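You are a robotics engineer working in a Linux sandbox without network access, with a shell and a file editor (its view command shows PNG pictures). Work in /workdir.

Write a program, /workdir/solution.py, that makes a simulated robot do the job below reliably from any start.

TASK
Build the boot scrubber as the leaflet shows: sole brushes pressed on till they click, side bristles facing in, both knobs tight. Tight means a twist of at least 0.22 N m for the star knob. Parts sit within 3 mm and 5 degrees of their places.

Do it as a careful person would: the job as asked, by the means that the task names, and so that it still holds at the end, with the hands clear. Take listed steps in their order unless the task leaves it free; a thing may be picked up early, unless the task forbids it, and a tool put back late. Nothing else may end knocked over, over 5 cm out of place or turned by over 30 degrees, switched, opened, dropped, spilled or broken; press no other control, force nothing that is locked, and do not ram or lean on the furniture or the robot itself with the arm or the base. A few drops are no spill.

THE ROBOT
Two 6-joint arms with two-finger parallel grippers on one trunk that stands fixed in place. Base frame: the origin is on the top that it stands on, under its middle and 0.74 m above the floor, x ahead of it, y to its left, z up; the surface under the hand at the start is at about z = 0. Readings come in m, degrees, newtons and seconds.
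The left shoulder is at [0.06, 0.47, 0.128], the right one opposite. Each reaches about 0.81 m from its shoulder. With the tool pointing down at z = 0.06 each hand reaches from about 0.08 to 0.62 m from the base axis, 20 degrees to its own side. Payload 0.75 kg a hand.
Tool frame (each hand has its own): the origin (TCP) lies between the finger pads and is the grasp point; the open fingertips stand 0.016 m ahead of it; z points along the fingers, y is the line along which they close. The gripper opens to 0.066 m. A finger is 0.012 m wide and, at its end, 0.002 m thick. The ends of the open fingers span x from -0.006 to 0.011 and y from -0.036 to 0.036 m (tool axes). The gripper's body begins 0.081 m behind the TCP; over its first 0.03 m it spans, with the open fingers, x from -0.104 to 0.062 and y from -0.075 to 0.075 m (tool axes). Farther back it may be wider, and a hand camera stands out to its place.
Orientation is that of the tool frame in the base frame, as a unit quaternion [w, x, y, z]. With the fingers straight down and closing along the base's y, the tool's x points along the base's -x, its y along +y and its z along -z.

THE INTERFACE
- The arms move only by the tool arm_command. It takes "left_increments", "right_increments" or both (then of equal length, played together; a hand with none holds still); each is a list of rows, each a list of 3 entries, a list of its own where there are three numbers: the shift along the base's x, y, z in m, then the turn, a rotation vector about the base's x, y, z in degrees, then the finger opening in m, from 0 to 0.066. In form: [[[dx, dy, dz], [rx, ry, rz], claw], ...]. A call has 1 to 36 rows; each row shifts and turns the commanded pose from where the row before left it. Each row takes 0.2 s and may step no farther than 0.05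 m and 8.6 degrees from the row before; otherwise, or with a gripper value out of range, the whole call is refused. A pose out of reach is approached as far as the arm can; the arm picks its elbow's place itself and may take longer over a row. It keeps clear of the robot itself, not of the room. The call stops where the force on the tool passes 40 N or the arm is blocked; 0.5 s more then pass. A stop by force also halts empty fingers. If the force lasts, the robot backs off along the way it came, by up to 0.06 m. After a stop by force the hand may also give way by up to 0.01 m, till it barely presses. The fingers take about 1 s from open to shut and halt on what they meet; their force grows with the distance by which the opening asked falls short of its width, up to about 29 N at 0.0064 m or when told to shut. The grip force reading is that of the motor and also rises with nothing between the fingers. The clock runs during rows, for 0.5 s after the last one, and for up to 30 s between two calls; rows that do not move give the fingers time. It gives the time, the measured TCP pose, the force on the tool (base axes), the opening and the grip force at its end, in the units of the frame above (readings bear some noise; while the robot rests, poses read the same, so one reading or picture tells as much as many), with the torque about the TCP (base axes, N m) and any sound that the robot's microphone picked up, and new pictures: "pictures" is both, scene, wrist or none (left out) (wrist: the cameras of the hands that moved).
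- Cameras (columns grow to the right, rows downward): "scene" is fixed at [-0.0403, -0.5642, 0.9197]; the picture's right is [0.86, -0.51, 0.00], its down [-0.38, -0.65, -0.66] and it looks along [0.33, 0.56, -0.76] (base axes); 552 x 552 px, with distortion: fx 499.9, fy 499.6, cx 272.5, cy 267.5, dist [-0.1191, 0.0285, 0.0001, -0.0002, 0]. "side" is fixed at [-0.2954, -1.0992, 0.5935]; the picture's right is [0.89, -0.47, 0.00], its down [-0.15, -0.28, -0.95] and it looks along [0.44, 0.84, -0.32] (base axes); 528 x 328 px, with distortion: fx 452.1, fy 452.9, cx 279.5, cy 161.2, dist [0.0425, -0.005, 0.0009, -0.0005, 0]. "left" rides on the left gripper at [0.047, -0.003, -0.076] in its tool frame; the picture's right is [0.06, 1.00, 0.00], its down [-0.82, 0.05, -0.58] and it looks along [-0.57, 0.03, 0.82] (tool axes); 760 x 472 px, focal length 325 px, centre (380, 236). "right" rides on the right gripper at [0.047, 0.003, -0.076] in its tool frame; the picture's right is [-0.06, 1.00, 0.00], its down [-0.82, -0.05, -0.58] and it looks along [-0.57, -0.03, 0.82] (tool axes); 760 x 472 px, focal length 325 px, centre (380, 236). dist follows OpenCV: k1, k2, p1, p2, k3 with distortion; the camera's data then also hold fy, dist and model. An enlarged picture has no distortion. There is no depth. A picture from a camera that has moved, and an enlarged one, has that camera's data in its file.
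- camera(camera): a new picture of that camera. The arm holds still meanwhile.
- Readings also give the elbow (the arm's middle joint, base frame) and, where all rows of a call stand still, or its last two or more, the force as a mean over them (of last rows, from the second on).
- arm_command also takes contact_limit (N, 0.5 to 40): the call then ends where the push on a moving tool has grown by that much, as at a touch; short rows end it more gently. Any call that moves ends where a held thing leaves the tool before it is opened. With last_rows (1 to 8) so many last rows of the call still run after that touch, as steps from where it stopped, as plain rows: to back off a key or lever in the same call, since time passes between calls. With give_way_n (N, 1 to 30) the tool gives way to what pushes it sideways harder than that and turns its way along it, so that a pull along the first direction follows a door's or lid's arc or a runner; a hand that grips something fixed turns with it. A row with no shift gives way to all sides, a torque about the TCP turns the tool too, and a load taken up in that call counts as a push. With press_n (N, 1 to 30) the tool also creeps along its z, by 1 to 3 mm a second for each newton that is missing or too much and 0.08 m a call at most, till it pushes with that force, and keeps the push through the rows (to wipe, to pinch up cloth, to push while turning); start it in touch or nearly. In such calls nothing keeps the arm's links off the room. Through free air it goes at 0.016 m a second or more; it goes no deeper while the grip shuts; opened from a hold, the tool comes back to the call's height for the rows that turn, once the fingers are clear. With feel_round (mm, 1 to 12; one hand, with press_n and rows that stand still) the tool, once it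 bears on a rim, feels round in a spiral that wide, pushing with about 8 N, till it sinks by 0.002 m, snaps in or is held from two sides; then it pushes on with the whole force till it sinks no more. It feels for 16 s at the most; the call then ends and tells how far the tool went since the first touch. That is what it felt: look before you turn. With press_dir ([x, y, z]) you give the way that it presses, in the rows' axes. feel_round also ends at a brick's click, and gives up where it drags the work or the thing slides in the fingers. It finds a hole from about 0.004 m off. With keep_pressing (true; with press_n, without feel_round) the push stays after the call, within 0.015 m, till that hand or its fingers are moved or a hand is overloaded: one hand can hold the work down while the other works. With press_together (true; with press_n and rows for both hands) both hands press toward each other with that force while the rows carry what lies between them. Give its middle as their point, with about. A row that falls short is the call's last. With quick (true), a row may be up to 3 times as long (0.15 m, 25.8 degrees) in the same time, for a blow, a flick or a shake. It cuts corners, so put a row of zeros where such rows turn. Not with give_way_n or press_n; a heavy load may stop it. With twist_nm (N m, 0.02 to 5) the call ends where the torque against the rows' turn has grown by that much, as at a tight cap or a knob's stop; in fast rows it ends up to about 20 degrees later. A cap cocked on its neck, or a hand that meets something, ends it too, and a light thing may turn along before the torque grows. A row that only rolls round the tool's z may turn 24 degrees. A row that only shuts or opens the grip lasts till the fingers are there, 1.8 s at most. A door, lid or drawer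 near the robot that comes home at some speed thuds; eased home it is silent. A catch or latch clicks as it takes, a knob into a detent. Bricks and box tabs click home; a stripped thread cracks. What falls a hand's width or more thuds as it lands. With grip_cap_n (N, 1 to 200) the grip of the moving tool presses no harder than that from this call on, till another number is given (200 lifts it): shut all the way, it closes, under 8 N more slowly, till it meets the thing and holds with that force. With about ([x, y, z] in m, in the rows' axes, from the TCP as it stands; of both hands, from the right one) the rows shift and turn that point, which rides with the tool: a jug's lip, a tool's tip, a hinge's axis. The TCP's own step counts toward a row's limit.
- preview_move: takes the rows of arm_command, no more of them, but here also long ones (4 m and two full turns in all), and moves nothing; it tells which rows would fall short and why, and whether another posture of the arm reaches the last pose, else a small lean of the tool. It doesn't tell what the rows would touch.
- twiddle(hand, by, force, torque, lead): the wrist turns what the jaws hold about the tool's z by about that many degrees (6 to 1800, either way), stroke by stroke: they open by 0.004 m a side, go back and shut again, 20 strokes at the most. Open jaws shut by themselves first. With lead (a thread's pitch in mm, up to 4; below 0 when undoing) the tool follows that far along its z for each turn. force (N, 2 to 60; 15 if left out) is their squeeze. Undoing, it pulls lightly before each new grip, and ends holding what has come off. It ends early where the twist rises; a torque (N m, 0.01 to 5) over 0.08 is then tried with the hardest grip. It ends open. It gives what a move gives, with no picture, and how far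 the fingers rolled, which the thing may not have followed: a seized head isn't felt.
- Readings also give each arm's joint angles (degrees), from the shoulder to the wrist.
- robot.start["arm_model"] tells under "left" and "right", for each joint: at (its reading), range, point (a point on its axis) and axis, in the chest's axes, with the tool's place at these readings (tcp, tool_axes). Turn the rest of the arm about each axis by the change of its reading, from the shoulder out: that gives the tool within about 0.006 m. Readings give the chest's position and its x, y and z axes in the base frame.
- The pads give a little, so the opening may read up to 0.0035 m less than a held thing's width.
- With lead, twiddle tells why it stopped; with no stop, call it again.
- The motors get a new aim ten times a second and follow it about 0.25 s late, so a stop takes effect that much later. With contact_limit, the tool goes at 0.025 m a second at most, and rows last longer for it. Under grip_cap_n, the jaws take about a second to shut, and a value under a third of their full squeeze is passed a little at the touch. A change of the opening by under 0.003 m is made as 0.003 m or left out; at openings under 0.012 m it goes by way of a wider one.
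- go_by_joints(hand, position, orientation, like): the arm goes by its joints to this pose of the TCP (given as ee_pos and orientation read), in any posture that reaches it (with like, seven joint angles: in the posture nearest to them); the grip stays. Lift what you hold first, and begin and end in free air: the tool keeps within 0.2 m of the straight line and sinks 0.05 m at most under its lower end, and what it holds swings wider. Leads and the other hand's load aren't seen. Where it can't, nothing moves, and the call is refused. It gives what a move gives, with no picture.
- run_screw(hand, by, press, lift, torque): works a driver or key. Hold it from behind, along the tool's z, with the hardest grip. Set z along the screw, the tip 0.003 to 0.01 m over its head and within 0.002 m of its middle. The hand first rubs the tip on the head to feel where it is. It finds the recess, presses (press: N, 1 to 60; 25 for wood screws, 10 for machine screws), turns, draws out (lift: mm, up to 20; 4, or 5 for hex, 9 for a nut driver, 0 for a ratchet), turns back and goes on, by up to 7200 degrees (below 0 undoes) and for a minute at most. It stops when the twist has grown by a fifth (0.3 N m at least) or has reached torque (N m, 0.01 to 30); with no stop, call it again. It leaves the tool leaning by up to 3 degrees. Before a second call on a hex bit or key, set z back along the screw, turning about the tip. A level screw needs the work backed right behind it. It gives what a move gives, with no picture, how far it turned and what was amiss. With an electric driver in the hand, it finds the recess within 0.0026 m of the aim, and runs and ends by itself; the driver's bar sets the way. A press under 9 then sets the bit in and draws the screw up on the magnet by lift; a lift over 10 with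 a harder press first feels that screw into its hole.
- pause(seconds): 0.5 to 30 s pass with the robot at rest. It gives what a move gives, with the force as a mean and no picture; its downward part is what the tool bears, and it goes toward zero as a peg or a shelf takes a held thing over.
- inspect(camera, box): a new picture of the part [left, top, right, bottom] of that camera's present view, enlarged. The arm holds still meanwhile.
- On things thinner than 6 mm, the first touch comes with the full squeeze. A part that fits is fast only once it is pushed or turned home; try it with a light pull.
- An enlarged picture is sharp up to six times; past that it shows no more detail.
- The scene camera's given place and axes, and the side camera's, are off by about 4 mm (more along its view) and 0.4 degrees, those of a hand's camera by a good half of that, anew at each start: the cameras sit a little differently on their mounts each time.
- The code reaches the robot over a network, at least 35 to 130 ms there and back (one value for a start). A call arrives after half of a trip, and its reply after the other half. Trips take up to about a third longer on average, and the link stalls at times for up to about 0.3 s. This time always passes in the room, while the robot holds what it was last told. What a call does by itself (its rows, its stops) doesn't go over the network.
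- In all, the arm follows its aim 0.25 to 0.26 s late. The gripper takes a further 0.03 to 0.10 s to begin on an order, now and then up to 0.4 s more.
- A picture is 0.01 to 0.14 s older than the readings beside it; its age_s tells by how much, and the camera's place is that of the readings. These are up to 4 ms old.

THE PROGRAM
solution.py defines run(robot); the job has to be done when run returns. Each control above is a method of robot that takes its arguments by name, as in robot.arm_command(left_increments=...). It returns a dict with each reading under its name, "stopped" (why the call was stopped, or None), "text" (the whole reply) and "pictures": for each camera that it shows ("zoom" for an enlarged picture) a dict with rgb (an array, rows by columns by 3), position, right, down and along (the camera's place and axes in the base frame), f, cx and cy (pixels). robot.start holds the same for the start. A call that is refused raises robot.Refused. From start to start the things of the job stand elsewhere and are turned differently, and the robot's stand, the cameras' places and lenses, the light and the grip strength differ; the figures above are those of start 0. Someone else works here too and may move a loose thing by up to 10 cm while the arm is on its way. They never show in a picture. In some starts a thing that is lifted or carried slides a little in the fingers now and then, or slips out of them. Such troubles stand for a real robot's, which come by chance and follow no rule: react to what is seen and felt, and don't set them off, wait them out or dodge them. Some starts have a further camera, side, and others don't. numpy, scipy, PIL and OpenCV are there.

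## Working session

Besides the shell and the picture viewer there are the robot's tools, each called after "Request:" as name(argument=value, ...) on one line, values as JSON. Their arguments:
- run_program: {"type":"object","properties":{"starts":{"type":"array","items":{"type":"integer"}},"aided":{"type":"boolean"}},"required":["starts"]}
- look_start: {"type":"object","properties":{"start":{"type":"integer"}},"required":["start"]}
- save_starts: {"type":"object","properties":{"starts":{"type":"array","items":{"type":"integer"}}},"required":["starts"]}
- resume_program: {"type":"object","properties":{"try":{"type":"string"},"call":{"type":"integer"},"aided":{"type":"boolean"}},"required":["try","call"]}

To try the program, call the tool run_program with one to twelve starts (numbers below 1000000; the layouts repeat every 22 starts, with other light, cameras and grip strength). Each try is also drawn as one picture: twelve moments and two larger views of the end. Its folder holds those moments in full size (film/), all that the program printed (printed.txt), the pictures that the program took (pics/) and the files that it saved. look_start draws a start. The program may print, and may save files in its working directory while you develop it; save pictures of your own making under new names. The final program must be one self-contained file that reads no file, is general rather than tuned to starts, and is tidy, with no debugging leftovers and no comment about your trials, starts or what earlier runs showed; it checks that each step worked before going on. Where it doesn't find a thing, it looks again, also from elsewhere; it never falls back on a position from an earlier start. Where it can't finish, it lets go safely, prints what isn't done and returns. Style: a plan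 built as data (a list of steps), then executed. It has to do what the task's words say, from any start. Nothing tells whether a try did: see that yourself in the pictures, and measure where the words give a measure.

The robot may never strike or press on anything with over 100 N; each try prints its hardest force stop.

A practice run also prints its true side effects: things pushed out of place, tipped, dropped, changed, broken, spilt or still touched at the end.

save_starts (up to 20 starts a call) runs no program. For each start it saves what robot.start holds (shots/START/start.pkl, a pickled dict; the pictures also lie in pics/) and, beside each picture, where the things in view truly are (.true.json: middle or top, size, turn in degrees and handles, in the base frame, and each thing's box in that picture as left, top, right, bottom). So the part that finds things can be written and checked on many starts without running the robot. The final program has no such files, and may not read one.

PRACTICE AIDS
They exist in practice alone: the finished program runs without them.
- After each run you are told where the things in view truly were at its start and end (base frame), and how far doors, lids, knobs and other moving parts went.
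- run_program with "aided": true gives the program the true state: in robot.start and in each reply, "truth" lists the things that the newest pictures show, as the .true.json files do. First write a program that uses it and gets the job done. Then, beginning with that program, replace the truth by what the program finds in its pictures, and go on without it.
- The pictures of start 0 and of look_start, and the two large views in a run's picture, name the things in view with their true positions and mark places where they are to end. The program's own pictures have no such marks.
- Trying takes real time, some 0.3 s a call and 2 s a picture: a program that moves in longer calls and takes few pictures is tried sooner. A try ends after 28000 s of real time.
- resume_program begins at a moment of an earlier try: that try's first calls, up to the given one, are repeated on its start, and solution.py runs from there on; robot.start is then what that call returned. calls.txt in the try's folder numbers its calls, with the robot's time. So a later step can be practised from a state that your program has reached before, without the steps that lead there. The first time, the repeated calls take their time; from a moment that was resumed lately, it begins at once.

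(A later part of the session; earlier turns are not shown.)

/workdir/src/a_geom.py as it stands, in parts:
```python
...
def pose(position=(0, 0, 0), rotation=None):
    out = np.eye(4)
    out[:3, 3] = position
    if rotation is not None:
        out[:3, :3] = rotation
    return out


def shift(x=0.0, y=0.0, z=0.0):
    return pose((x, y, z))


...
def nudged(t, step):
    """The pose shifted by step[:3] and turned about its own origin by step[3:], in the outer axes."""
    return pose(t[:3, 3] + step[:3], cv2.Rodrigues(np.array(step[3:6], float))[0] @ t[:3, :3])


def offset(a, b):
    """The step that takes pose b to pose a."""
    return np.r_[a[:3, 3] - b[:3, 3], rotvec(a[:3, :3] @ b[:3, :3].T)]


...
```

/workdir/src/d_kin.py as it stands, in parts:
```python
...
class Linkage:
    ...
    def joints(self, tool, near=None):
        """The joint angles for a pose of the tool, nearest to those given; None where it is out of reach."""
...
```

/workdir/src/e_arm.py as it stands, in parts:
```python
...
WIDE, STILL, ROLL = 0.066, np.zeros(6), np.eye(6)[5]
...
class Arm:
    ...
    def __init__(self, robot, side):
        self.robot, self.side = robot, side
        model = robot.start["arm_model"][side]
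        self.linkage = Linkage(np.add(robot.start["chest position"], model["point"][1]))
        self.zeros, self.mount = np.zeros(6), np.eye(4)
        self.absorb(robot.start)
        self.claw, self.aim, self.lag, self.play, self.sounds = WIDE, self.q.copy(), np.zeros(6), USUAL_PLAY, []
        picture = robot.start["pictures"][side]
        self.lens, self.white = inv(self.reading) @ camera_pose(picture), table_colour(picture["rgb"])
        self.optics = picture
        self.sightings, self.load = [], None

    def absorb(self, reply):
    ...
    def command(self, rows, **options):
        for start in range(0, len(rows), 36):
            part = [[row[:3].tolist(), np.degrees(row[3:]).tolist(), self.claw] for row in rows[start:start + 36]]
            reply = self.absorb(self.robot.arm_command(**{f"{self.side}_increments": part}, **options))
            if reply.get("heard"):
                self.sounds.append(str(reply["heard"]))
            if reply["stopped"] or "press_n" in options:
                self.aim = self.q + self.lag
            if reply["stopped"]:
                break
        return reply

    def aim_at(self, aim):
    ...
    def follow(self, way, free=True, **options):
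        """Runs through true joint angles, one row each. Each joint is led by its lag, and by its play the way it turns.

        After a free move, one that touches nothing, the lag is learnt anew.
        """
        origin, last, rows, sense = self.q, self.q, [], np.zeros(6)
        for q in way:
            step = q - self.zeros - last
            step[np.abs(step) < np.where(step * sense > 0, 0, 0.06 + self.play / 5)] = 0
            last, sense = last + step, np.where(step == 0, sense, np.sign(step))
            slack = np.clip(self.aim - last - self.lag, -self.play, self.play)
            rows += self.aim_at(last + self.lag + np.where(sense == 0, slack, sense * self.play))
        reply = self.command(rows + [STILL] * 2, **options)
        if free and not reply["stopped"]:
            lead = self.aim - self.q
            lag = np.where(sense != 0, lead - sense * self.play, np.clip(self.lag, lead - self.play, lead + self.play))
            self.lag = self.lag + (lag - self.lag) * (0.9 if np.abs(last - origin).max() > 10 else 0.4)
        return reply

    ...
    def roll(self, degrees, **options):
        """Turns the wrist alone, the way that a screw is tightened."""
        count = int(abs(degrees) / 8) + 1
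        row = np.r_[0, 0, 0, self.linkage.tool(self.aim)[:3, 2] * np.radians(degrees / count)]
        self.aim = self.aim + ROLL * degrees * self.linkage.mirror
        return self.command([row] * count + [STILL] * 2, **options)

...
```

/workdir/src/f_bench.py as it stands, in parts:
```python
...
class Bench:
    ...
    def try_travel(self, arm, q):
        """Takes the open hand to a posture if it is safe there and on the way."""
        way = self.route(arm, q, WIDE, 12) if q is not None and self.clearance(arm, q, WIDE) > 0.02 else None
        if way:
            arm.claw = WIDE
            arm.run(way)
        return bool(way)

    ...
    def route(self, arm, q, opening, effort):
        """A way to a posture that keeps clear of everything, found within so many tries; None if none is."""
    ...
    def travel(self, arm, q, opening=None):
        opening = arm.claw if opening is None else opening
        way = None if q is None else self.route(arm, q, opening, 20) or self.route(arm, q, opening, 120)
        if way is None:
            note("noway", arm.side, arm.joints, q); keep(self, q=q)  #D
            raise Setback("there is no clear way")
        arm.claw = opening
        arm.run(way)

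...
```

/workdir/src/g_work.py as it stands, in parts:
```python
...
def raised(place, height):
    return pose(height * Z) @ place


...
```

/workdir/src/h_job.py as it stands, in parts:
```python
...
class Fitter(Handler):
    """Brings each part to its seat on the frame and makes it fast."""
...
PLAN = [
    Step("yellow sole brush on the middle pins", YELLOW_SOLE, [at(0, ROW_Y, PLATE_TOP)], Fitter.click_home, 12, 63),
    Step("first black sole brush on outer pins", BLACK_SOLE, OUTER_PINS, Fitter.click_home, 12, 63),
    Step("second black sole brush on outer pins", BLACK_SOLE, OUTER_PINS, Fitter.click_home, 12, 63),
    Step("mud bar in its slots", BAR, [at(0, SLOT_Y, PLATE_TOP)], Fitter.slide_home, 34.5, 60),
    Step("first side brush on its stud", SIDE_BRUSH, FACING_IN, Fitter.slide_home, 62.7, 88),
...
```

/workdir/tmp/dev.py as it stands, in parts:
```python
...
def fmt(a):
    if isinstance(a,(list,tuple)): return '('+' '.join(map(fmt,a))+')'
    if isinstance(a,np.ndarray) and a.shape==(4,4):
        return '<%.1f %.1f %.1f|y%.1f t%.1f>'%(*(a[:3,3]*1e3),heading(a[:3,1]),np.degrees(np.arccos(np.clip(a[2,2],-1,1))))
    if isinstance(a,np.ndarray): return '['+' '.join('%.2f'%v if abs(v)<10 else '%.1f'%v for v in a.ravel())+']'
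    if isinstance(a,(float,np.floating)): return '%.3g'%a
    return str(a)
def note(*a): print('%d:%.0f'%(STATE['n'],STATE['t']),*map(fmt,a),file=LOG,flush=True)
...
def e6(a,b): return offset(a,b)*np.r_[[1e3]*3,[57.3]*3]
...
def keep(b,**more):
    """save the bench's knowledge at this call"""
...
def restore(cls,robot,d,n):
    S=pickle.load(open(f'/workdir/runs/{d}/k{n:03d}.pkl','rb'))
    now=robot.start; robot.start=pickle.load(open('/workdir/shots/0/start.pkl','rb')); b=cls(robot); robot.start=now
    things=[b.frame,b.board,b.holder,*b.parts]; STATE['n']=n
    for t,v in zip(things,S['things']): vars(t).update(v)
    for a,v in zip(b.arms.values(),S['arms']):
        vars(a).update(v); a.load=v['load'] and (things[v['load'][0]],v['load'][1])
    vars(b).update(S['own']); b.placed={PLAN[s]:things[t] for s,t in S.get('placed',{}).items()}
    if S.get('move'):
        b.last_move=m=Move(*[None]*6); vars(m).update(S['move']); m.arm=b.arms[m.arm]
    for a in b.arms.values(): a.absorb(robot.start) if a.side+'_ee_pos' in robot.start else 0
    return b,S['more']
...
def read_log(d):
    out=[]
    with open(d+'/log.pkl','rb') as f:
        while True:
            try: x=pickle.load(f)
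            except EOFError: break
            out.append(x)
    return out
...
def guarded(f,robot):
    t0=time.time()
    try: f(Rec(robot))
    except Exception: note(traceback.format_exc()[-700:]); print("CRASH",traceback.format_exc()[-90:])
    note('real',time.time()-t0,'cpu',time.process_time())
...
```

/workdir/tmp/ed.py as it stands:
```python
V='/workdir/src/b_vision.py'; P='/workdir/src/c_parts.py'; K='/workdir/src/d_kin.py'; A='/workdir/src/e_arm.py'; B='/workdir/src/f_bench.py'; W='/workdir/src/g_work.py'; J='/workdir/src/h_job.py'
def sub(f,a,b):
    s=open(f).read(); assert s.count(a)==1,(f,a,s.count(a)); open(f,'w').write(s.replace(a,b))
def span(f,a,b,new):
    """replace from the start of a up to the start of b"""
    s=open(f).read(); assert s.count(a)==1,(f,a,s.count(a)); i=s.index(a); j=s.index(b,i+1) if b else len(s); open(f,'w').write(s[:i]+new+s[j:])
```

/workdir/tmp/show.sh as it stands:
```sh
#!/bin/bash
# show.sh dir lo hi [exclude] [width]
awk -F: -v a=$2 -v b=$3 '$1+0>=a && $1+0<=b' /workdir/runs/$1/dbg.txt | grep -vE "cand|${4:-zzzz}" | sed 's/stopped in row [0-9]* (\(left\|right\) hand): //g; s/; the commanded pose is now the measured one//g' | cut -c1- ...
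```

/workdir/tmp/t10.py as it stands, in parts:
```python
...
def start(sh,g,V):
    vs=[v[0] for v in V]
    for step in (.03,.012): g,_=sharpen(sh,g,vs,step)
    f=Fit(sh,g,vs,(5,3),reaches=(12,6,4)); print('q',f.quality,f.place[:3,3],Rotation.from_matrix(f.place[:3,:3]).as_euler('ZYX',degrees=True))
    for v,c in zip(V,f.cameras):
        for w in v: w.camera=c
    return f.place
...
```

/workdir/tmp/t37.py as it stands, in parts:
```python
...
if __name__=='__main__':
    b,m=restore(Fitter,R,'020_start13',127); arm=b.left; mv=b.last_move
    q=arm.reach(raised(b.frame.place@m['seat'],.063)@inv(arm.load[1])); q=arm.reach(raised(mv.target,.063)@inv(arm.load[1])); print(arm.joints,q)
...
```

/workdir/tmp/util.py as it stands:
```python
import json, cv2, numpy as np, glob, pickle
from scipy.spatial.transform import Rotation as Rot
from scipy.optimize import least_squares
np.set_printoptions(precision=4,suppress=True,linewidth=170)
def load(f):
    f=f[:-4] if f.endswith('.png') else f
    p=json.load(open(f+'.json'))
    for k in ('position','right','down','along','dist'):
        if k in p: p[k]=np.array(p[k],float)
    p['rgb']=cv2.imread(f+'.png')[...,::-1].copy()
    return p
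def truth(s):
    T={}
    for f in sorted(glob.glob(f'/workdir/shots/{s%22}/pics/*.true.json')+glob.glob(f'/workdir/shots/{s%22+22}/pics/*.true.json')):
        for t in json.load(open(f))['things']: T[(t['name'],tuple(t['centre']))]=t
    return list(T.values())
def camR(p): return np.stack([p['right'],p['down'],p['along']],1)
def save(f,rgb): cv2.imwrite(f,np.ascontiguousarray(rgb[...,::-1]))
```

```bash
cd /workdir; tmp/show.sh 023_start13 277 700 "! |seek|ground|plan|frame|KEPT|route|pre |shut|lifted|at grip|over|stage|eased|let go" 135 | head -120
```

```text
283:631 measure (0 0.67 0.672) [-0.12 1.35 -0.16 0.08 -0.02 0.00] (0.778 0.508) [-1.41 0.37 0.27 -0.72 0.24 -0.61]
287:638 lower 27.5 [-0.75 -1.12 27.8 -0.09 0.17 -0.01] [-0.40 -0.70 0.30] 0.0046
288:642 slid 6 0 [-0.51 -1.44 2.50 -0.37 0.18 0.29] [1.00 -3.70 0.60] 0.0046
289:646 slid 6 0 [-0.51 -1.44 2.40 -0.38 0.18 0.17] [-2.50 0.10 9.00] 0.0046
298:670 measure (0.642 0.709 0.6) [-2.48 -2.46 -2.01 0.09 -0.04 -0.14] (0.968 0.824 0.636) [1.16 1.59 -4.23 -0.54 0.69 -0.48]
298:670 SEAT mud bar 0.822 [0.62 -0.55 -0.05 -0.29 0.12 -0.06]
314:707 SETBACK the right arm was stopped: the held thing left the tool
336:754 measure (0.695 0.553) [0.20 -1.12 0.89 0.01 -0.06 -0.03] (0.864 0.812) [0.34 -0.77 -2.54 -1.06 -0.35 0.32]
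340:760 lower 55.7 [-0.11 -0.29 57.1 -0.14 -0.22 0.06] [3.50 5.40 -0.50] 0.0536
341:764 slid 6 0 [0.41 -1.22 6.70 0.61 -0.85 0.20] [3.20 7.30 0.50] 0.0536
342:768 slid 6 0 [0.57 -1.16 1.25 1.49 -0.90 0.11] [1.60 2.60 1.00] 0.0536
343:772 slid 8 0.7 [0.64 -1.41 1.23 2.12 -0.22 0.08] [-0.70 -0.70 8.50] 0.0536
352:800 measure (0.791 0.792 0.676) [0.50 0.77 -0.63 0.01 -0.10 0.11] (0.712 0.913 0.729) [0.18 -1.76 -1.42 2.44 0.16 -0.24]
352:800 SEAT side brush 0.802 [0.15 1.18 1.80 -0.00 0.01 -0.05]
370:836 measure (0.255 0.652) [-1.01 -1.65 0.21 0.01 -0.00 -0.04] (0.871 0.93) [-0.07 -0.03 -3.22 -2.86 -0.44 0.63]
374:842 lower 55.7 [0.10 0.34 59.2 0.09 0.04 -0.12] [1.10 5.80 -0.30] 0.054
375:865 felt [0.78 0.72 1.01 1.17 0.24 1.18] [-3.00 -11.3 -0.90] 0.054
376:869 slid 6 0 [1.85 1.52 -0.41 1.13 1.14 1.67] [0.30 -5.00 11.7] 0.0536
377:873 slid 6 0 [1.76 1.51 -0.48 1.53 1.23 1.68] [-1.40 -3.50 10.3] 0.0536
387:903 measure (0.858 0.907 0.859) [-0.02 -1.08 0.13 -0.60 0.16 -0.15] (0.774 0.897 0.932) [0.03 1.22 1.48 2.14 1.03 -0.73]
387:903 SEAT side brush 0.886 [0.03 1.33 0.86 -0.48 0.37 0.32]
407:934 measure (0.543 0.79 0.607) [-0.28 -1.09 -0.33 -0.01 0.01 -0.04] (0.818 0.732) [0.71 0.27 1.92 0.10 2.44 -0.09]
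411:940 lower 6 [0.48 -0.43 8.49 -0.38 -0.09 -0.10] [0.50 -0.80 10.4] 0.0346
412:946 started 160 [-0.88 1.29 6.06 2.34 -10.5 -159.3] [-3.50 5.00 1.70] 0.0704
422:970 measure (0.807 0.661 0.849) [-1.30 -2.56 -0.87 -0.10 -0.03 0.11] (0.764 0.879 0.812) [-0.08 -2.24 0.56 -6.91 -2.57 -1.05]
422:970 SEAT star knob 0.877 [-1.19 0.07 7.38 0.22 -0.37 19.0]
428:985 range -164 166 106
429:989 stroke 164 [0.01 -0.42 6.17] [2.10 -3.60 -0.30] 0.0834 0.0346 None
432:998 back [1.66 -0.61 -7.38]
435:1004 back [-1.14 1.29 12.1]
438:1010 back [-0.10 0.02 1.81]
440:1020 stroke 164 [0.67 -0.68 1.31] [2.20 -2.30 9.40] 0.0558 0.0346 None
443:1029 back [-0.15 -0.25 -12.6]
446:1035 back [0.21 0.02 -1.95]
448:1045 stroke 164 [3.02 4.93 -4.40] [1.80 1.70 -0.10] 2.82e-05 0.0331 None
451:1054 back [-0.20 0.31 -1.26]
453:1065 stroke 164 [5.86 3.20 0.22] [7.60 -3.50 -0.40] 0.0649 0.0346 None
456:1074 back [0.41 -0.08 -0.06]
458:1083 stroke 164 [6.02 4.28 1.42] [5.20 -2.10 0.00] 0.0544 0.0346 None
461:1092 back [-0.59 -0.22 -0.30]
463:1104 stroke 164 [8.12 4.51 0.99] [9.90 -2.70 -10.7] -0.00251 0.035 None
466:1113 back [0.66 1.32 -0.05]
468:1123 stroke 164 [9.70 5.23 1.45] [9.50 -0.90 -11.5] -0.00804 0.0372 None
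471:1132 back [0.12 -0.78 0.27]
473:1143 stroke 164 [10.1 3.96 2.80] [11.1 -4.70 -10.8] -0.00313 0.0346 None
476:1152 back [0.49 0.62 -0.25]
478:1163 stroke 164 [9.62 4.44 2.53] [9.90 -2.90 -12.3] 0.05 0.0346 None
481:1172 back [0.21 0.10 -0.34]
483:1183 stroke 164 [8.46 3.04 2.53] [12.3 -4.60 -11.6] 0.0689 0.0346 None
486:1192 back [-0.69 0.01 0.14]
488:1202 stroke 164 [9.85 3.37 1.20] [12.3 -5.90 -7.60] 0.0455 0.0369 None
491:1211 back [-0.57 -0.98 0.55]
493:1222 stroke 164 [9.15 3.05 2.84] [12.7 -5.10 -8.80] -0.0084 0.0346 None
496:1231 back [0.09 0.31 0.27]
498:1237 stroke 82.1 [8.09 9.35 1.28] [-1.60 4.50 5.00] -0.415 0.0353 stopped in row 22 (left hand):
499:1238 nip 82.1 0.306 ()
500:1240 nip 84.5 0.447 ()
509:1260 measure (0.799 0.848 0.868) [2.82 4.83 -0.64 -0.17 0.11 -0.64] (0.6 0.835 0.765) [-4.77 -5.24 -6.70 2.60 4.36 5.89]
509:1260 SEAT star knob 0.785 [-0.78 0.10 1.17 0.27 -0.77 -10.8]
529:1289 measure (0.427 0.792 0.569) [-0.74 -4.14 -0.12 -0.11 -0.06 -0.16] (0.851 0.659) [0.57 0.10 0.40 0.30 0.00 -0.19]
533:1295 lower 6 [0.63 -0.92 7.88 -0.16 0.07 -0.08] [-0.40 4.50 10.6] 0.0346
534:1298 started 60 [0.64 -1.20 7.23 -0.71 0.83 -60.0] [-0.70 3.10 5.40] 0.0445
544:1322 measure (0.421 0.845 0.856) [-1.50 -4.29 -0.53 -0.24 -0.01 -0.04] (0.808 0.801 0.762) [0.01 0.36 -0.00 -0.18 1.12 0.08]
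544:1322 SEAT star knob 0.846 [-0.68 1.09 7.56 -0.27 -0.25 0.00]
551:1339 range -158 162 102
552:1342 stroke 161 [0.06 0.41 1.69] [-2.30 6.90 12.1] 0.0377 0.0346 None
555:1351 back [-0.03 -2.83 2.16]
558:1357 back [0.25 -1.95 -0.13]
560:1365 stroke 161 [0.13 0.44 -2.51] [-1.10 2.80 5.40] 0.0241 0.0334 None
563:1374 back [-0.04 -0.31 -3.09]
565:1383 stroke 161 [0.09 0.15 -4.57] [0.70 -1.50 3.60] 0.0264 0.0331 None
568:1392 back [-0.78 0.56 -2.36]
570:1401 stroke 161 [0.30 -0.25 -3.78] [1.30 -4.30 0.70] 0.0435 0.0334 None
573:1410 back [-0.50 1.17 -1.88]
575:1419 stroke 161 [0.16 0.34 -2.07] [-1.00 -1.60 -1.40] 0.039 0.0346 None
578:1428 back [0.20 0.17 1.12]
580:1438 stroke 161 [0.02 1.05 0.03] [-2.80 2.50 1.30] 0.0413 0.0346 None
583:1447 back [0.62 0.10 1.67]
585:1457 stroke 161 [-0.47 1.26 0.61] [-2.10 3.40 3.10] 0.0307 0.0346 None
588:1467 back [-0.17 0.31 1.55]
590:1476 stroke 161 [-0.05 0.56 0.99] [-1.10 1.70 0.20] 0.0538 0.0346 None
593:1485 back [0.24 -0.30 1.15]
595:1493 stroke 160 [-0.18 0.74 0.55] [-1.70 5.20 5.40] 0.0572 0.0346 None
598:1503 back [-0.36 -0.30 1.08]
600:1508 stroke 44.9 [0.11 1.05 0.84] [0.10 -0.40 5.80] -0.205 0.0346 stopped in row 18 (left hand):
601:1509 nip 45.6 0.219 ()
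602:1511 nip 48.4 0.238 ()
603:1512 nip 51.2 0.397 ()
604:1513 nip 53.7 0.384 ()
605:1514 nip 56.4 0.459 ()
614:1537 measure (0.544 0.865 0.87) [-1.45 -3.74 -0.20 -0.21 -0.00 -0.10] (0.814 0.837 0.794) [-0.19 -0.44 -7.13 1.00 0.38 1.82]
614:1537 SEAT star knob 0.886 [-1.02 0.70 0.34 -0.44 0.51 -14.0]
614:1537 real 818 cpu 36.8
```

```bash
cd /workdir/tmp; cat > t42.py <<'EOF'
from dev import *
L=read_log('/workdir/runs/'+sys.argv[1]); side=sys.argv[2]; lo,hi=map(int,sys.argv[3:5]); n0=int(sys.argv[5]) if len(sys.argv)>5 else 0
st=pickle.load(open('/workdir/shots/0/start.pkl','rb'))
class R: start=st
a=Arm(R,side); a.absorb(L[0]); C=a.reading
for i,(n,kw,r) in enumerate(L[1:],1+n0):
    if n!='arm_command' or side+'_increments' not in kw: continue
    for row in kw[side+'_increments']: C=nudged(C,np.r_[row[0],np.radians(row[1])])
    a.absorb(r); q=a.linkage.joints(C,a.q); tag=''
    lead=q-a.q if q is not None else None
    if r['stopped'] or 'press_n' in kw: C=a.reading; tag='RESET '+('stop' if r['stopped'] else 'press')
    if lo<=i<=hi and (tag or len(kw[side+'_increments'])>3): print(i,len(kw[side+'_increments']),'q',fmt(a.q.round()).replace('.00','').replace('.0',''),'lead',fmt(lead.round(1)).replace('0 ',' ') if lead is not None else None,tag)
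EOF
python t42.py 020_start5 left 60 125; python - <<'EOF'
from dev import *
L=read_log('/workdir/runs/023_start13')
for n,kw,r in L[1:]:
    if 'press_n' in kw: print(r['text'][:900]); break
EOF
```

```text
60 8 q [42 -4 131 -2 53 -138] lead [-0.1 0.6 0.8 -0.1 -2.0 0.10] 
62 8 q [42 -10 126 -2 64 -138] lead [0.2 -1.9 -0.8 -0.4 0.0 0.80] RESET stop
64 6 q [42 -14 118 -2 75 -138] lead [0.2 -1.2 -0.6 -0.2 0.4 0.50] 
65 36 q [26 -14 94 -4 100 25] lead [-0.8 -0.9 0.8 0.6 -1.2 0.10] 
69 10 q [3 -7 111 24 94 -3] lead [-0.7 -0.5 1.3 0.7 -1.2 -1.00] 
71 26 q [69 17 84 -30 109 -73] lead [-0.1 0.1 -0.5 0.5 0.3 0.00] 
73 28 q [43 -11 128 -2 64 44] lead [-0.1 -2.1 1.2 -0.0 -1.7 0.20] 
75 6 q [44 -10 130 -3 60 45] lead [-0.1 -0.6 1.5 -0.1 -1.9 -0.00] 
76 5 q [44 -9 131 -3 57 44] lead [0.0 -0.6 1.4 -0.2 -1.7 0.10] 
77 8 q [44 -6 134 -3 51 45] lead [0.1 -0.2 1.1 -0.1 -1.7 0.10] 
79 7 q [44 -13 128 -3 64 44] lead [-0.2 -2.0 0.3 0.2 -1.1 -0.10] 
80 26 q [60 15 93 -2 72 62] lead [0.1 -0.9 1.6 -0.1 -1.9 0.00] 
83 9 q [61 15 99 -2 64 62] lead [0.4 -0.8 1.5 -0.6 -2.0 0.50] 
84 4 q [61 16 99 -3 63 62] lead [0.3 -0.8 1.6 -0.5 -2.1 0.50] 
85 4 q [61 17 100 -3 62 63] lead [0.2 -0.8 1.8 -0.5 -2.3 0.50] 
86 5 q [61 18 101 -3 60 63] lead [0.2 -0.7 1.6 -0.3 -2.2 0.50] 
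87 4 q [61 17 102 -2 58 62] lead [0.2 -0.2 1.2 -0.3 -1.8 0.70] 
88 10 q [61 17 102 -2 58 62] lead [0.2 -0.2 0.9 -0.3 -1.1 0.70] RESET press
89 10 q [61 17 103 -2 55 63] lead [0.1 0.0 -1.3 0.0 2.3 -0.10] RESET press
90 10 q [61 18 103 -2 57 62] lead [0.0 -0.5 0.9 -0.1 -1.3 0.20] RESET press
92 8 q [61 12 100 -2 64 63] lead [0.2 -1.3 -0.1 -0.3 -0.6 0.10] 
93 16 q [25 -14 94 -3 98 26] lead [-0.0 -1.5 1.6 -0.3 -1.2 -0.60] 
97 9 q [45 13 85 -12 112 47] lead [0.1 0.6 0.6 -0.1 -1.0 0.10] 
99 23 q [-2 -12 111 14 94 -49] lead [0.4 -1.4 1.7 -0.4 -2.1 -0.50] 
101 20 q [32 -21 137 -3 63 31] lead [0.8 0.1 1.1 -0.8 -2.0 1.10] 
103 6 q [33 -18 138 -3 60 33] lead [0.5 1.8 1.0 -0.6 -2.1 0.90] 
104 4 q [33 -17 139 -3 57 34] lead [0.4 2.0 0.7 -0.5 -2.0 0.40] 
105 8 q [33 -14 142 -3 51 33] lead [0.4 2.1 0.6 -0.8 -2.0 0.30] 
107 8 q [33 -21 135 -3 65 33] lead [0.3 -0.1 0.2 -0.5 -1.4 -0.10] 
108 19 q [59 6 106 -3 67 60] lead [0.2 1.1 0.5 -0.2 -1.1 -0.00] 
111 8 q [59 7 111 -3 61 60] lead [0.1 1.3 0.3 -0.1 -1.0 -0.10] 
112 4 q [59 8 111 -3 59 60] lead [-0.1 1.3 0.3 -0.0 -1.1 -0.50] 
113 4 q [59 9 112 -3 58 60] lead [-0.1 1.2 0.2 -0.0 -0.9 -0.50] 
114 5 q [59 10 113 -3 56 60] lead [0.0 1.4 0.1 -0.1 -0.9 -0.40] 
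115 4 q [59 10 113 -3 55 60] lead [0.0 1.5 0.4 -0.1 -1.2 -0.50] 
116 10 q [59 10 113 -3 55 60] lead [-0.0 1.4 0.2 -0.1 -0.7 -0.50] RESET press
117 10 q [58 11 114 -2 53 60] lead [0.2 -0.1 -0.9 -0.3 1.7 0.40] RESET press
118 10 q [58 11 113 -2 55 60] lead [0.0 -0.7 1.1 -0.0 -1.8 0.10] RESET press
120 8 q [58 8 109 -2 63 59] lead [0.2 -1.6 -0.7 -0.3 -0.3 0.60] 
121 15 q [25 -13 95 -3 98 25] lead [-0.0 -1.6 -0.6 -0.2 -0.1 0.20] 
125 9 q [41 -4 108 -19 103 32] lead [0.3 0.2 0.3 -0.3 -0.1 0.60] 
time: 641.7
left_ee_pos: [0.2359, 0.1865, 0.0596]
left_orientation: [0.023, 0.014, 1.0, -0.01]
left_ft_force: [1.0, -3.7, 0.6]
left_mean force: [-0.25, -1.15, 2.66]
left_moment: [0.06, -0.09, 0.02]
left_opening: 0.0046
left_grasp_force: 26.8
left_joint angles: [59.2, 3.0, 0.0, 120.5, -2.1, 54.2, 58.6]
left_elbow: [0.0979, 0.4049, 0.4252]
right_ee_pos: [0.2707, -0.4998, 0.3232]
right_orientation: [-0.007, -0.003, 1.0, 0.007]
right_ft_force: [0.0, -0.8, 0.5]
right_mean force: [0.05, 0.02, -0.03]
right_moment: [0.01, 0.0, 0.0]
right_opening: 0.0661
right_grasp_force: 0.1
right_joint angles: [-8.6, -24.1, 0.0, 95.3, 0.7, 109.7, -8.8]
right_elbow: [-0.007, -0.4598, 0.426]
left joints allow a turn about the tool's z of: [230.0, -110.0]
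chest position: [-0.0, 0.0001, 0.1279]
chest axes: [[1.0, 0.0, 0.0], [0.0, 1.0, 0.0], [0.0, 0.0, 1.0]]
```

```bash
cd /workdir; cat > solution.py <<'EOF'
import sys; sys.path.insert(0,'/workdir/tmp')
from dev import *
def job(robot):
  for side,xy in (('right',(.14,-.30)),):
    a=Arm(robot,side); S=dict(C=a.reading)
    def cmd(rows,claw=0,**o):
        r=a.absorb(robot.arm_command(**{side+'_increments':[[list(x[:3]),list(np.degrees(x[3:])),claw] for x in rows]},**o))
        for x in rows: S['C']=nudged(S['C'],x)
        return r
    def to(T,n=10,**o): d=offset(T,S['C']); return cmd([d/n]*n+[STILL]*2,**o)
    def rep(w): note(w,e6(S['C'],a.reading),fmt(a.linkage.joints(S['C'],a.q)-a.q),a.force)
    P=shift(*xy,.12)@DOWN
    def test(w):
        to(raised(P,.03)); to(P); rep(w)
        cmd([np.r_[0,0,0,0,0,np.radians(-5)]]*18+[STILL]*2); cmd([np.r_[0,0,0,0,0,np.radians(5)]]*34+[STILL]*2); rep('  rolled')
        cmd([np.r_[0,0,0,0,0,np.radians(-5)]]*16+[STILL]*2); rep('  back')
    to(P,20); test('first')
    r=robot.preview_move(**{side+'_increments':[[[0.9,0,0],[0,0,0],0]]}); note(r['text'][:500])
    to(raised(P,-.09)); rep('near')
    r=to(raised(P,-.14),25,contact_limit=8); rep('stop %s'%r['stopped'][:20]); S['C']=a.reading
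    cmd([STILL]*5); rep('rest')
    test('after stop')
    to(raised(P,-.095)); cmd([STILL]*15,press_n=15,press_dir=[0,0,-1],give_way_n=2); rep('pressed'); S['C']=a.reading
    cmd([STILL]*5); rep('rest')
    test('after press')
    to(raised(P,-.095)); cmd([STILL]*15,press_n=15,press_dir=[0,0,-1],give_way_n=2); cmd([STILL]*10,press_n=1,press_dir=[0,0,-1],give_way_n=1); rep('eased'); S['C']=a.reading
    cmd([STILL]*5); rep('rest')
    test('after ease')
    x,y,z,w=Rotation.from_matrix(P[:3,:3]).as_quat()
    r=a.absorb(robot.go_by_joints(hand=side,position=list(P[:3,3]),orientation=[w,x,y,z])); S['C']=P; rep('by joints'); note(r['time'])
    test('after joints')
def run(robot): guarded(job,robot)
EOF
```

```text
(no output)
```

Request:
run_program(starts=[5])

```text
start 5: the program ran to its end; ended at 143 s after 38 calls; force stops 2, the hardest at 57 N; side effects: none; picture: runs/024_start5/film.png
truly, at the start (base frame, m): scrubber frame middle [0.28, 0.112, 0.061], turned -89.0 degrees; mud bar middle [0.478, 0.145, 0.038], turned -93.0 degrees; blue side brush middle [0.266, -0.102, 0.033], turned -100.0 degrees; blue side brush middle [0.251, -0.189, 0.033], turned -100.0 degrees; black sole brush middle [0.29, 0.355, 0.031], turned -90.0 degrees; yellow sole brush middle [0.29, 0.291, 0.031], turned -90.0 degrees; black sole brush middle [0.276, 0.447, 0.024], turned 103.0 degrees; star knob middle [0.404, 0.413, 0.023], turned 113.0 degrees; star knob middle [0.499, 0.492, 0.015], turned -62.0 degrees; sole brush board middle [0.33, 0.355, 0.004], turned -90.0 degrees; yellow glove cap middle [0.4, -0.385, 0.036], turned -90.0 degrees; blower unit middle [0.316, -0.6, 0.043], turned -90.0 degrees; blue filter cover middle [0.26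, -0.348, 0.022], turned -90.0 degrees; orange boot nozzle middle [0.383, -0.311, 0.048], turned -90.0 degrees; short tube middle [0.475, -0.385, 0.052], turned -90.0 degrees; long tube middle [0.475, -0.311, 0.082], turned -90.0 degrees
truly, at the end (base frame, m): scrubber frame middle [0.28, 0.112, 0.061], turned -89.0 degrees; mud bar middle [0.478, 0.145, 0.038], turned -93.0 degrees; blue side brush middle [0.266, -0.102, 0.033], turned -100.0 degrees; blue side brush middle [0.251, -0.189, 0.033], turned -100.0 degrees; black sole brush middle [0.29, 0.355, 0.031], turned -90.0 degrees; yellow sole brush middle [0.29, 0.291, 0.031], turned -90.0 degrees; black sole brush middle [0.276, 0.447, 0.024], turned 103.0 degrees; star knob middle [0.404, 0.413, 0.023], turned 113.0 degrees; star knob middle [0.499, 0.492, 0.015], turned -62.0 degrees; blue filter cover middle [0.26, -0.348, 0.022], turned -90.0 degrees; side brush board middle [0.259, -0.145, 0.015], turned -100.0 degrees; cover board middle [0.36, -0.348, 0.012], turned -90.0 degrees; orange boot nozzle middle [0.383, -0.311, 0.048], turned -90.0 degrees; yellow glove cap middle [0.4, -0.385, 0.036], turned -90.0 degrees; sole brush board middle [0.33, 0.355, 0.004], turned -90.0 degrees; long tube middle [0.475, -0.311, 0.082], turned -90.0 degrees
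```

```bash
cd /workdir; cut -c1-420 runs/024_start5/dbg.txt
```

```text
3:11 first [0.80 0.10 -4.70 -0.11 0.46 0.00] [-0.60 0.68 0.50 0.39 -0.88 -0.72] [1.10 -1.10 1.40]
5:24   rolled [-0.00 1.10 0.10 0.29 -0.35 0.46] [0.35 -0.11 0.05 -0.20 -0.36 -0.05] [1.20 1.30 0.00]
6:28   back [0.70 1.10 0.30 0.69 0.34 -0.23] [-0.69 -0.11 0.01 0.63 -0.38 -0.67] [0.50 1.10 -0.90]
7:28 right hand would fall short: row 1 (row 1: the arm is stretched; short by 0.43 m and 0.0 degrees; no clear posture reaches the last pose from here)
8:31 near [0.20 -0.20 -4.30 -0.23 0.69 -0.23] [-0.64 1.16 0.13 0.71 -0.79 -0.88] [0.50 0.10 0.80]
9:34    ! arm_command stopped in row 12 (right hand): the force on the tool changed by as much as was asked; the commanded pose now lies on the row's line, as far along as the tool got stopped in row 12 (right hand): the force on the tool changed by as much as was asked; the commanded pose now lies on the row's line, as far along as the tool got (stopped in row 12 (right hand))
9:34 stop stopped in row 12 (r [0.10 0.40 -34.8 -0.23 0.69 -0.23] [-0.54 8.66 2.02 0.78 -10.2 -0.88] [1.00 0.50 4.70]
10:36 rest [0.50 1.40 0.00 0.34 -0.11 0.00] [-0.00 0.05 -0.04 0.05 -0.37 -0.04] [0.40 0.90 0.30]
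12:42 after stop [-0.50 0.20 -2.40 0.23 0.34 0.34] [-0.27 0.13 0.40 0.43 -0.59 -0.75] [0.00 0.60 2.00]
14:54   rolled [1.00 1.20 0.50 0.38 -0.28 0.55] [-0.02 -0.06 -0.06 -0.10 -0.34 -0.54] [0.60 0.50 0.10]
15:58   back [1.70 1.20 0.70 0.46 -0.23 0.00] [-0.30 -0.05 -0.11 -0.02 -0.35 -0.30] [0.30 -0.30 0.70]
17:63    ! arm_command stopped in row 7 (right hand): the force on the tool passed its limit at 57 N (the readings are from after the stop); the commanded pose is now the measured one stopped in row 7 (right hand): the force on the tool passed its limit at 57 N (the readings are from after the stop); the commanded pose is now the measured one (stops so far stopped in row 7 (right hand))
17:63 pressed [0.20 -1.20 10.0 -0.34 0.23 0.11] [-0.28 -1.97 -0.96 0.09 3.34 -0.46] [0.80 0.20 0.10]
18:65 rest [0.00 0.30 0.10 0.00 0.00 0.00] [0.04 0.03 -0.06 -0.00 0.02 0.04] [-0.80 0.20 0.50]
20:71 after press [-0.90 -1.10 -2.10 -0.11 0.11 0.23] [0.05 -0.03 0.44 0.06 -0.26 -0.20] [0.30 -0.20 2.00]
22:83   rolled [0.10 -0.00 1.00 0.15 -0.18 0.55] [0.08 -0.23 -0.05 -0.10 0.07 -0.44] [-0.50 1.70 0.50]
23:87   back [-0.20 -0.20 0.90 0.23 -0.23 0.00] [0.15 -0.37 0.06 -0.12 0.00 0.18] [-0.20 1.20 -0.20]
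25:93    ! arm_command stopped in row 7 (right hand): the force on the tool passed its limit at 50 N (the readings are from after the stop); the commanded pose is now the measured one stopped in row 7 (right hand): the force on the tool passed its limit at 50 N (the readings are from after the stop); the commanded pose is now the measured one (stops so far stopped in row 7 (right hand))
26:95 eased [-0.50 -1.80 9.90 -0.69 0.34 0.11] [-0.12 -1.87 -1.03 0.03 3.67 -0.25] [0.30 0.80 0.80]
27:97 rest [0.00 0.20 0.10 0.00 0.00 0.00] [0.03 0.02 -0.04 -0.00 0.03 0.03] [-0.50 -0.30 1.20]
29:103 after ease [0.00 -1.10 -2.00 -0.23 0.11 0.34] [-0.15 0.13 0.32 0.01 -0.19 -0.50] [0.00 0.20 1.10]
31:116   rolled [1.00 0.70 1.00 0.28 -0.51 0.30] [0.18 -0.21 -0.07 -0.36 -0.20 0.00] [-1.10 -1.90 -0.20]
32:120   back [0.60 0.10 0.90 0.11 -0.34 -0.34] [0.13 -0.19 -0.06 -0.28 -0.01 0.56] [-0.90 0.20 -0.10]
33:121 by joints [0.60 0.10 1.00 0.11 -0.34 -0.34] [0.13 -0.20 -0.07 -0.28 0.02 0.56] [0.80 0.90 1.30]
33:121 121
35:127 after joints [0.30 1.40 -0.40 -0.34 -0.11 -0.11] [0.37 0.55 -0.28 -0.27 -0.01 0.57] [-0.30 -0.90 1.50]
37:139   rolled [1.00 1.50 2.00 0.40 -0.12 0.30] [-0.15 -0.08 -0.35 0.07 0.02 -0.47] [-0.50 0.10 -1.50]
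38:143   back [1.30 1.30 1.80 0.34 -0.11 -0.23] [-0.24 -0.04 -0.34 0.04 0.02 -0.02] [0.40 0.30 0.30]
38:143 real 71.9 cpu 0.695
```

```bash
cd /workdir/tmp; python - <<'EOF'
from dev import *
for d in ('020_start13','023_start13'):
    for f in sorted(glob.glob(f'/workdir/runs/{d}/k*.pkl'))[::1]:
        S=pickle.load(open(f,'rb')); print(f[-8:],*[fmt(a['lag'].round(1)).replace('0 ',' ') for a in S['arms']])
print([fmt(a['play']) for a in S['arms']])
EOF
python t42.py 023_start13 left 405 450 277 | cut -c1-100
```

```text
k050.pkl [-0.0 0.1 -0.4 0.1 0.0 -0.10] [0.0 -0.0 0.0 -0.1 -0.2 -0.10]
k064.pkl [-0.3 0.2 -0.5 0.4 -0.1 -0.30] [0.0 -0.0 0.0 -0.1 -0.2 -0.10]
k077.pkl [-0.3 -0.7 0.9 0.6 -1.5 -0.10] [0.0 -0.0 0.0 -0.1 -0.2 -0.10]
k127.pkl [-0.2 0.8 0.7 0.4 -1.9 -0.30] [0.0 -0.0 0.0 -0.1 -0.2 -0.10]
k140.pkl [-0.3 -0.5 1.5 0.5 -1.7 -0.10] [0.0 -0.0 0.0 -0.1 -0.2 -0.10]
k154.pkl [-0.3 1.0 0.4 0.4 -1.5 -0.40] [0.0 -0.0 0.0 -0.1 -0.2 -0.10]
k167.pkl [-0.6 0.5 1.5 0.6 -1.6 -0.40] [0.0 -0.0 0.0 -0.1 -0.2 -0.10]
k181.pkl [-0.4 0.7 0.7 0.4 -2.0 -0.50] [0.0 -0.0 0.0 -0.1 -0.2 -0.10]
k197.pkl [-0.7 -0.7 1.6 1.0 -1.6 -0.70] [0.0 -0.0 0.0 -0.1 -0.2 -0.10]
k215.pkl [0.4 -1.2 0.9 -0.5 -0.7 0.60] [0.0 -0.0 0.0 -0.1 -0.2 -0.10]
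k249.pkl [0.4 -0.9 0.7 -0.5 -1.2 1.20] [0.0 -0.0 0.0 -0.1 -0.2 -0.10]
k263.pkl [0.1 -0.8 0.6 0.1 -0.9 0.10] [0.0 -0.0 0.0 -0.1 -0.2 -0.10]
k277.pkl [0.1 -2.0 1.0 -0.1 -1.5 -0.10] [0.0 -0.0 0.0 -0.1 -0.2 -0.10]
k291.pkl [-0.2 -0.6 0.5 0.5 -0.8 -0.50] [0.0 -0.0 0.0 -0.1 -0.2 -0.10]
k307.pkl [-0.2 -0.6 0.5 0.5 -0.8 -0.50] [-0.5 -1.1 -0.2 0.5 -0.4 -0.60]
k327.pkl [-0.2 -0.6 0.5 0.5 -0.8 -0.50] [-0.9 -0.7 2.8 0.9 -1.4 -0.30]
k341.pkl [-0.2 -0.6 0.5 0.5 -0.8 -0.50] [0.7 -1.2 2.1 -1.2 -3.4 1.10]
k358.pkl [-0.2 -0.6 0.5 0.5 -0.8 -0.50] [-1.0 -0.4 2.5 0.8 -1.5 -0.30]
k298.pkl [-0.1 -0.9 -1.0 0.7 -0.1 -0.10] [0.0 -0.0 0.0 -0.1 -0.2 -0.10]
k332.pkl [-0.1 -0.9 -1.0 0.7 -0.1 -0.10] [-0.3 -0.9 -0.4 0.1 -0.1 -0.50]
k352.pkl [-0.1 -0.9 -1.0 0.7 -0.1 -0.10] [0.8 -0.1 -2.6 -0.5 1.2 0.30]
k366.pkl [-0.1 -0.9 -1.0 0.7 -0.1 -0.10] [-0.3 -1.8 -2.1 0.9 1.7 -0.40]
k387.pkl [-0.1 -0.9 -1.0 0.7 -0.1 -0.10] [0.6 -0.0 -3.0 0.1 1.7 0.50]
k401.pkl [-0.4 -1.9 -1.0 2.1 1.0 -1.40] [0.6 -0.0 -3.0 0.1 1.7 0.50]
k428.pkl [0.6 -3.0 -0.7 -1.1 -0.4 0.80] [0.6 -0.0 -3.0 0.1 1.7 0.50]
k509.pkl [-0.9 -0.3 -6.1 1.2 4.7 -2.10] [0.6 -0.0 -3.0 0.1 1.7 0.50]
k523.pkl [0.3 -2.0 -4.6 -0.6 7.0 0.00] [0.6 -0.0 -3.0 0.1 1.7 0.50]
k551.pkl [0.3 -1.2 -6.6 0.3 6.9 -1.10] [0.6 -0.0 -3.0 0.1 1.7 0.50]
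['[0.12 0.90 0.45 0.13 0.29 0.11]', '[0.05 0.83 0.41 0.26 0.34 0.17]']
405 7 q [55 23 67 -3 88 -5] lead [0.3 -3.4 1.1 -0.1 -1.0 0.90] 
408 4 q [55 21 72 -3 83 -4] lead [0.2 -3.4 0.9 0.0 -1.0 0.40] 
409 4 q [55 21 73 -3 82 -4] lead [0.1 -3.3 1.2 0.3 -1.3 0.00] 
410 4 q [55 21 74 -3 81 -4] lead [-0.1 -1.3 0.9 0.3 -0.9 -0.10] 
411 5 q [55 21 76 -2 79 -5] lead [0.1 -1.2 1.0 0.1 -1.0 0.40] 
412 23 q [54 19 79 0 75 -166] lead [0.0 -0.1 -1.2 0.2 1.1 -0.10] 
413 10 q [54 19 79 0 75 -167] lead [0.1 -0.1 -1.2 0.2 1.1 0.10] RESET press
415 6 q [54 19 74 -0 81 -167] lead [-0.3 -2.3 -0.1 0.4 0.3 -0.30] 
416 11 q [35 18 71 28 89 -153] lead [-0.5 -2.4 0.9 0.9 -0.3 -0.80] 
418 23 q [84 27 72 -50 96 -108] lead [-0.1 -0.4 1.2 1.0 -0.8 0.80] 
420 36 q [25 -17 100 -2 91 16] lead [-0.1 -2.8 2.5 -0.3 -2.2 0.70] 
421 6 q [23 -18 101 -2 91 20] lead [-0.3 -2.5 2.2 -0.1 -2.0 0.10] 
423 36 q [55 27 63 -3 93 -106] lead [-0.3 -0.6 1.2 0.7 -1.2 -0.10] 
425 4 q [55 24 69 -2 87 -106] lead [-0.6 -2.8 1.6 0.9 -1.2 -0.20] 
427 6 q [55 24 73 -2 83 -106] lead [-0.5 -2.3 1.7 0.9 -1.5 -0.40] 
429 10 q [56 23 73 -5 82 -164] lead [-0.1 -1.9 0.9 -0.4 -0.5 -0.40] 
432 33 q [56 21 79 -4 74 75] lead [0.4 -2.6 1.6 -1.1 -1.5 1.20] 
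434 10 q [54 21 75 0 80 14] lead [-0.2 -1.1 1.6 -0.1 -2.2 -0.30] 
435 10 q [55 21 75 -3 80 75] lead [0.4 -1.0 1.6 -1.0 -1.6 0.90] 
437 10 q [54 23 74 1 81 14] lead [0.0 -1.2 1.7 -0.3 -2.2 0.10] 
438 10 q [55 23 74 -2 81 75] lead [0.4 -1.1 1.6 -1.0 -1.6 1.00] 
440 33 q [55 27 68 -3 88 -164] lead [-0.1 -0.8 0.9 0.3 -0.4 -0.50] 
443 33 q [55 25 74 -2 81 75] lead [0.4 -2.7 1.6 -1.2 -1.6 0.80] 
445 10 q [54 24 74 1 82 14] lead [0.0 -2.8 1.9 -0.5 -2.5 -0.00] 
446 10 q [55 24 74 -2 81 75] lead [0.4 -2.6 1.6 -1.0 -1.4 0.90] 
448 33 q [55 28 68 -4 88 -164] lead [0.2 -2.2 0.4 1.1 -0.6 -0.30] 
```

```bash
cd /workdir/tmp; cat > e46.py <<'EOF'
from ed import *
sub(A,'''                self.aim = self.q + self.lag
            if reply["stopped"]:
                break
        return reply
''','''                self.aim, self.in_step = self.q + self.lag, False
            if reply["stopped"]:
                break
        return reply

    def get_in_step(self):
        """Sets the robot's commanded pose outright, in free air: after a stop or a press it is only roughly known."""
        if not self.in_step:
            aim = self.q + self.lag
            tool = self.linkage.tool(aim)
            try:
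                self.absorb(self.robot.go_by_joints(hand=self.side, position=tool[:3, 3].tolist(), like=np.insert(aim, 2, 0).tolist(),
                                                    orientation=np.roll(Rotation.from_matrix(tool[:3, :3]).as_quat(), 1).tolist()))
                note("in step", aim - self.q)  #D
                self.aim, self.in_step = aim, True
            except self.robot.Refused:
                note("REFUSED in step")  #D
                pass
''')
sub(A,'if free and not reply["stopped"]:','if free and self.in_step:')
sub(A,'self.sightings, self.load = [], None','self.sightings, self.load, self.in_step = [], None, False')
sub(B,'''        way = self.route(arm, q, WIDE, 12) if''','''        arm.get_in_step()
        way = self.route(arm, q, WIDE, 12) if''')
sub(B,'''        opening = arm.claw if opening is None else opening
''','''        arm.get_in_step()
        opening = arm.claw if opening is None else opening
''')
EOF
python e46.py; cat > /workdir/solution.py <<'EOF'
import sys; sys.path.insert(0,'/workdir/tmp')
from dev import *
import lib
_co=Fitter.carry_out
def co(self,step):
    keep(self,step=PLAN.index(step)); _co(self,step)
Fitter.carry_out=co
def run(robot): guarded(lib.run,robot)
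EOF
cp /workdir/solution.py /workdir/tmp/stub_full.py
cat > /workdir/tmp/sm.sh <<'EOF'
#!/bin/bash
# one-line-per-event summary of runs
for d in /workdir/runs/$1_*; do echo "== $(basename $d) $(tail -1 $d/dbg.txt)"; grep -E "SETBACK|trouble|Trace|Error|noway|REFUSED" $d/dbg.txt | sed 's/stopped in row [0-9]* (\(left\|right\) hand): //g; s/; the commanded pose.*//g' | cut -c1-110 | head -${2:-8}; done
EOF
chmod +x /workdir/tmp/sm.sh
```

```text
(no output)
```

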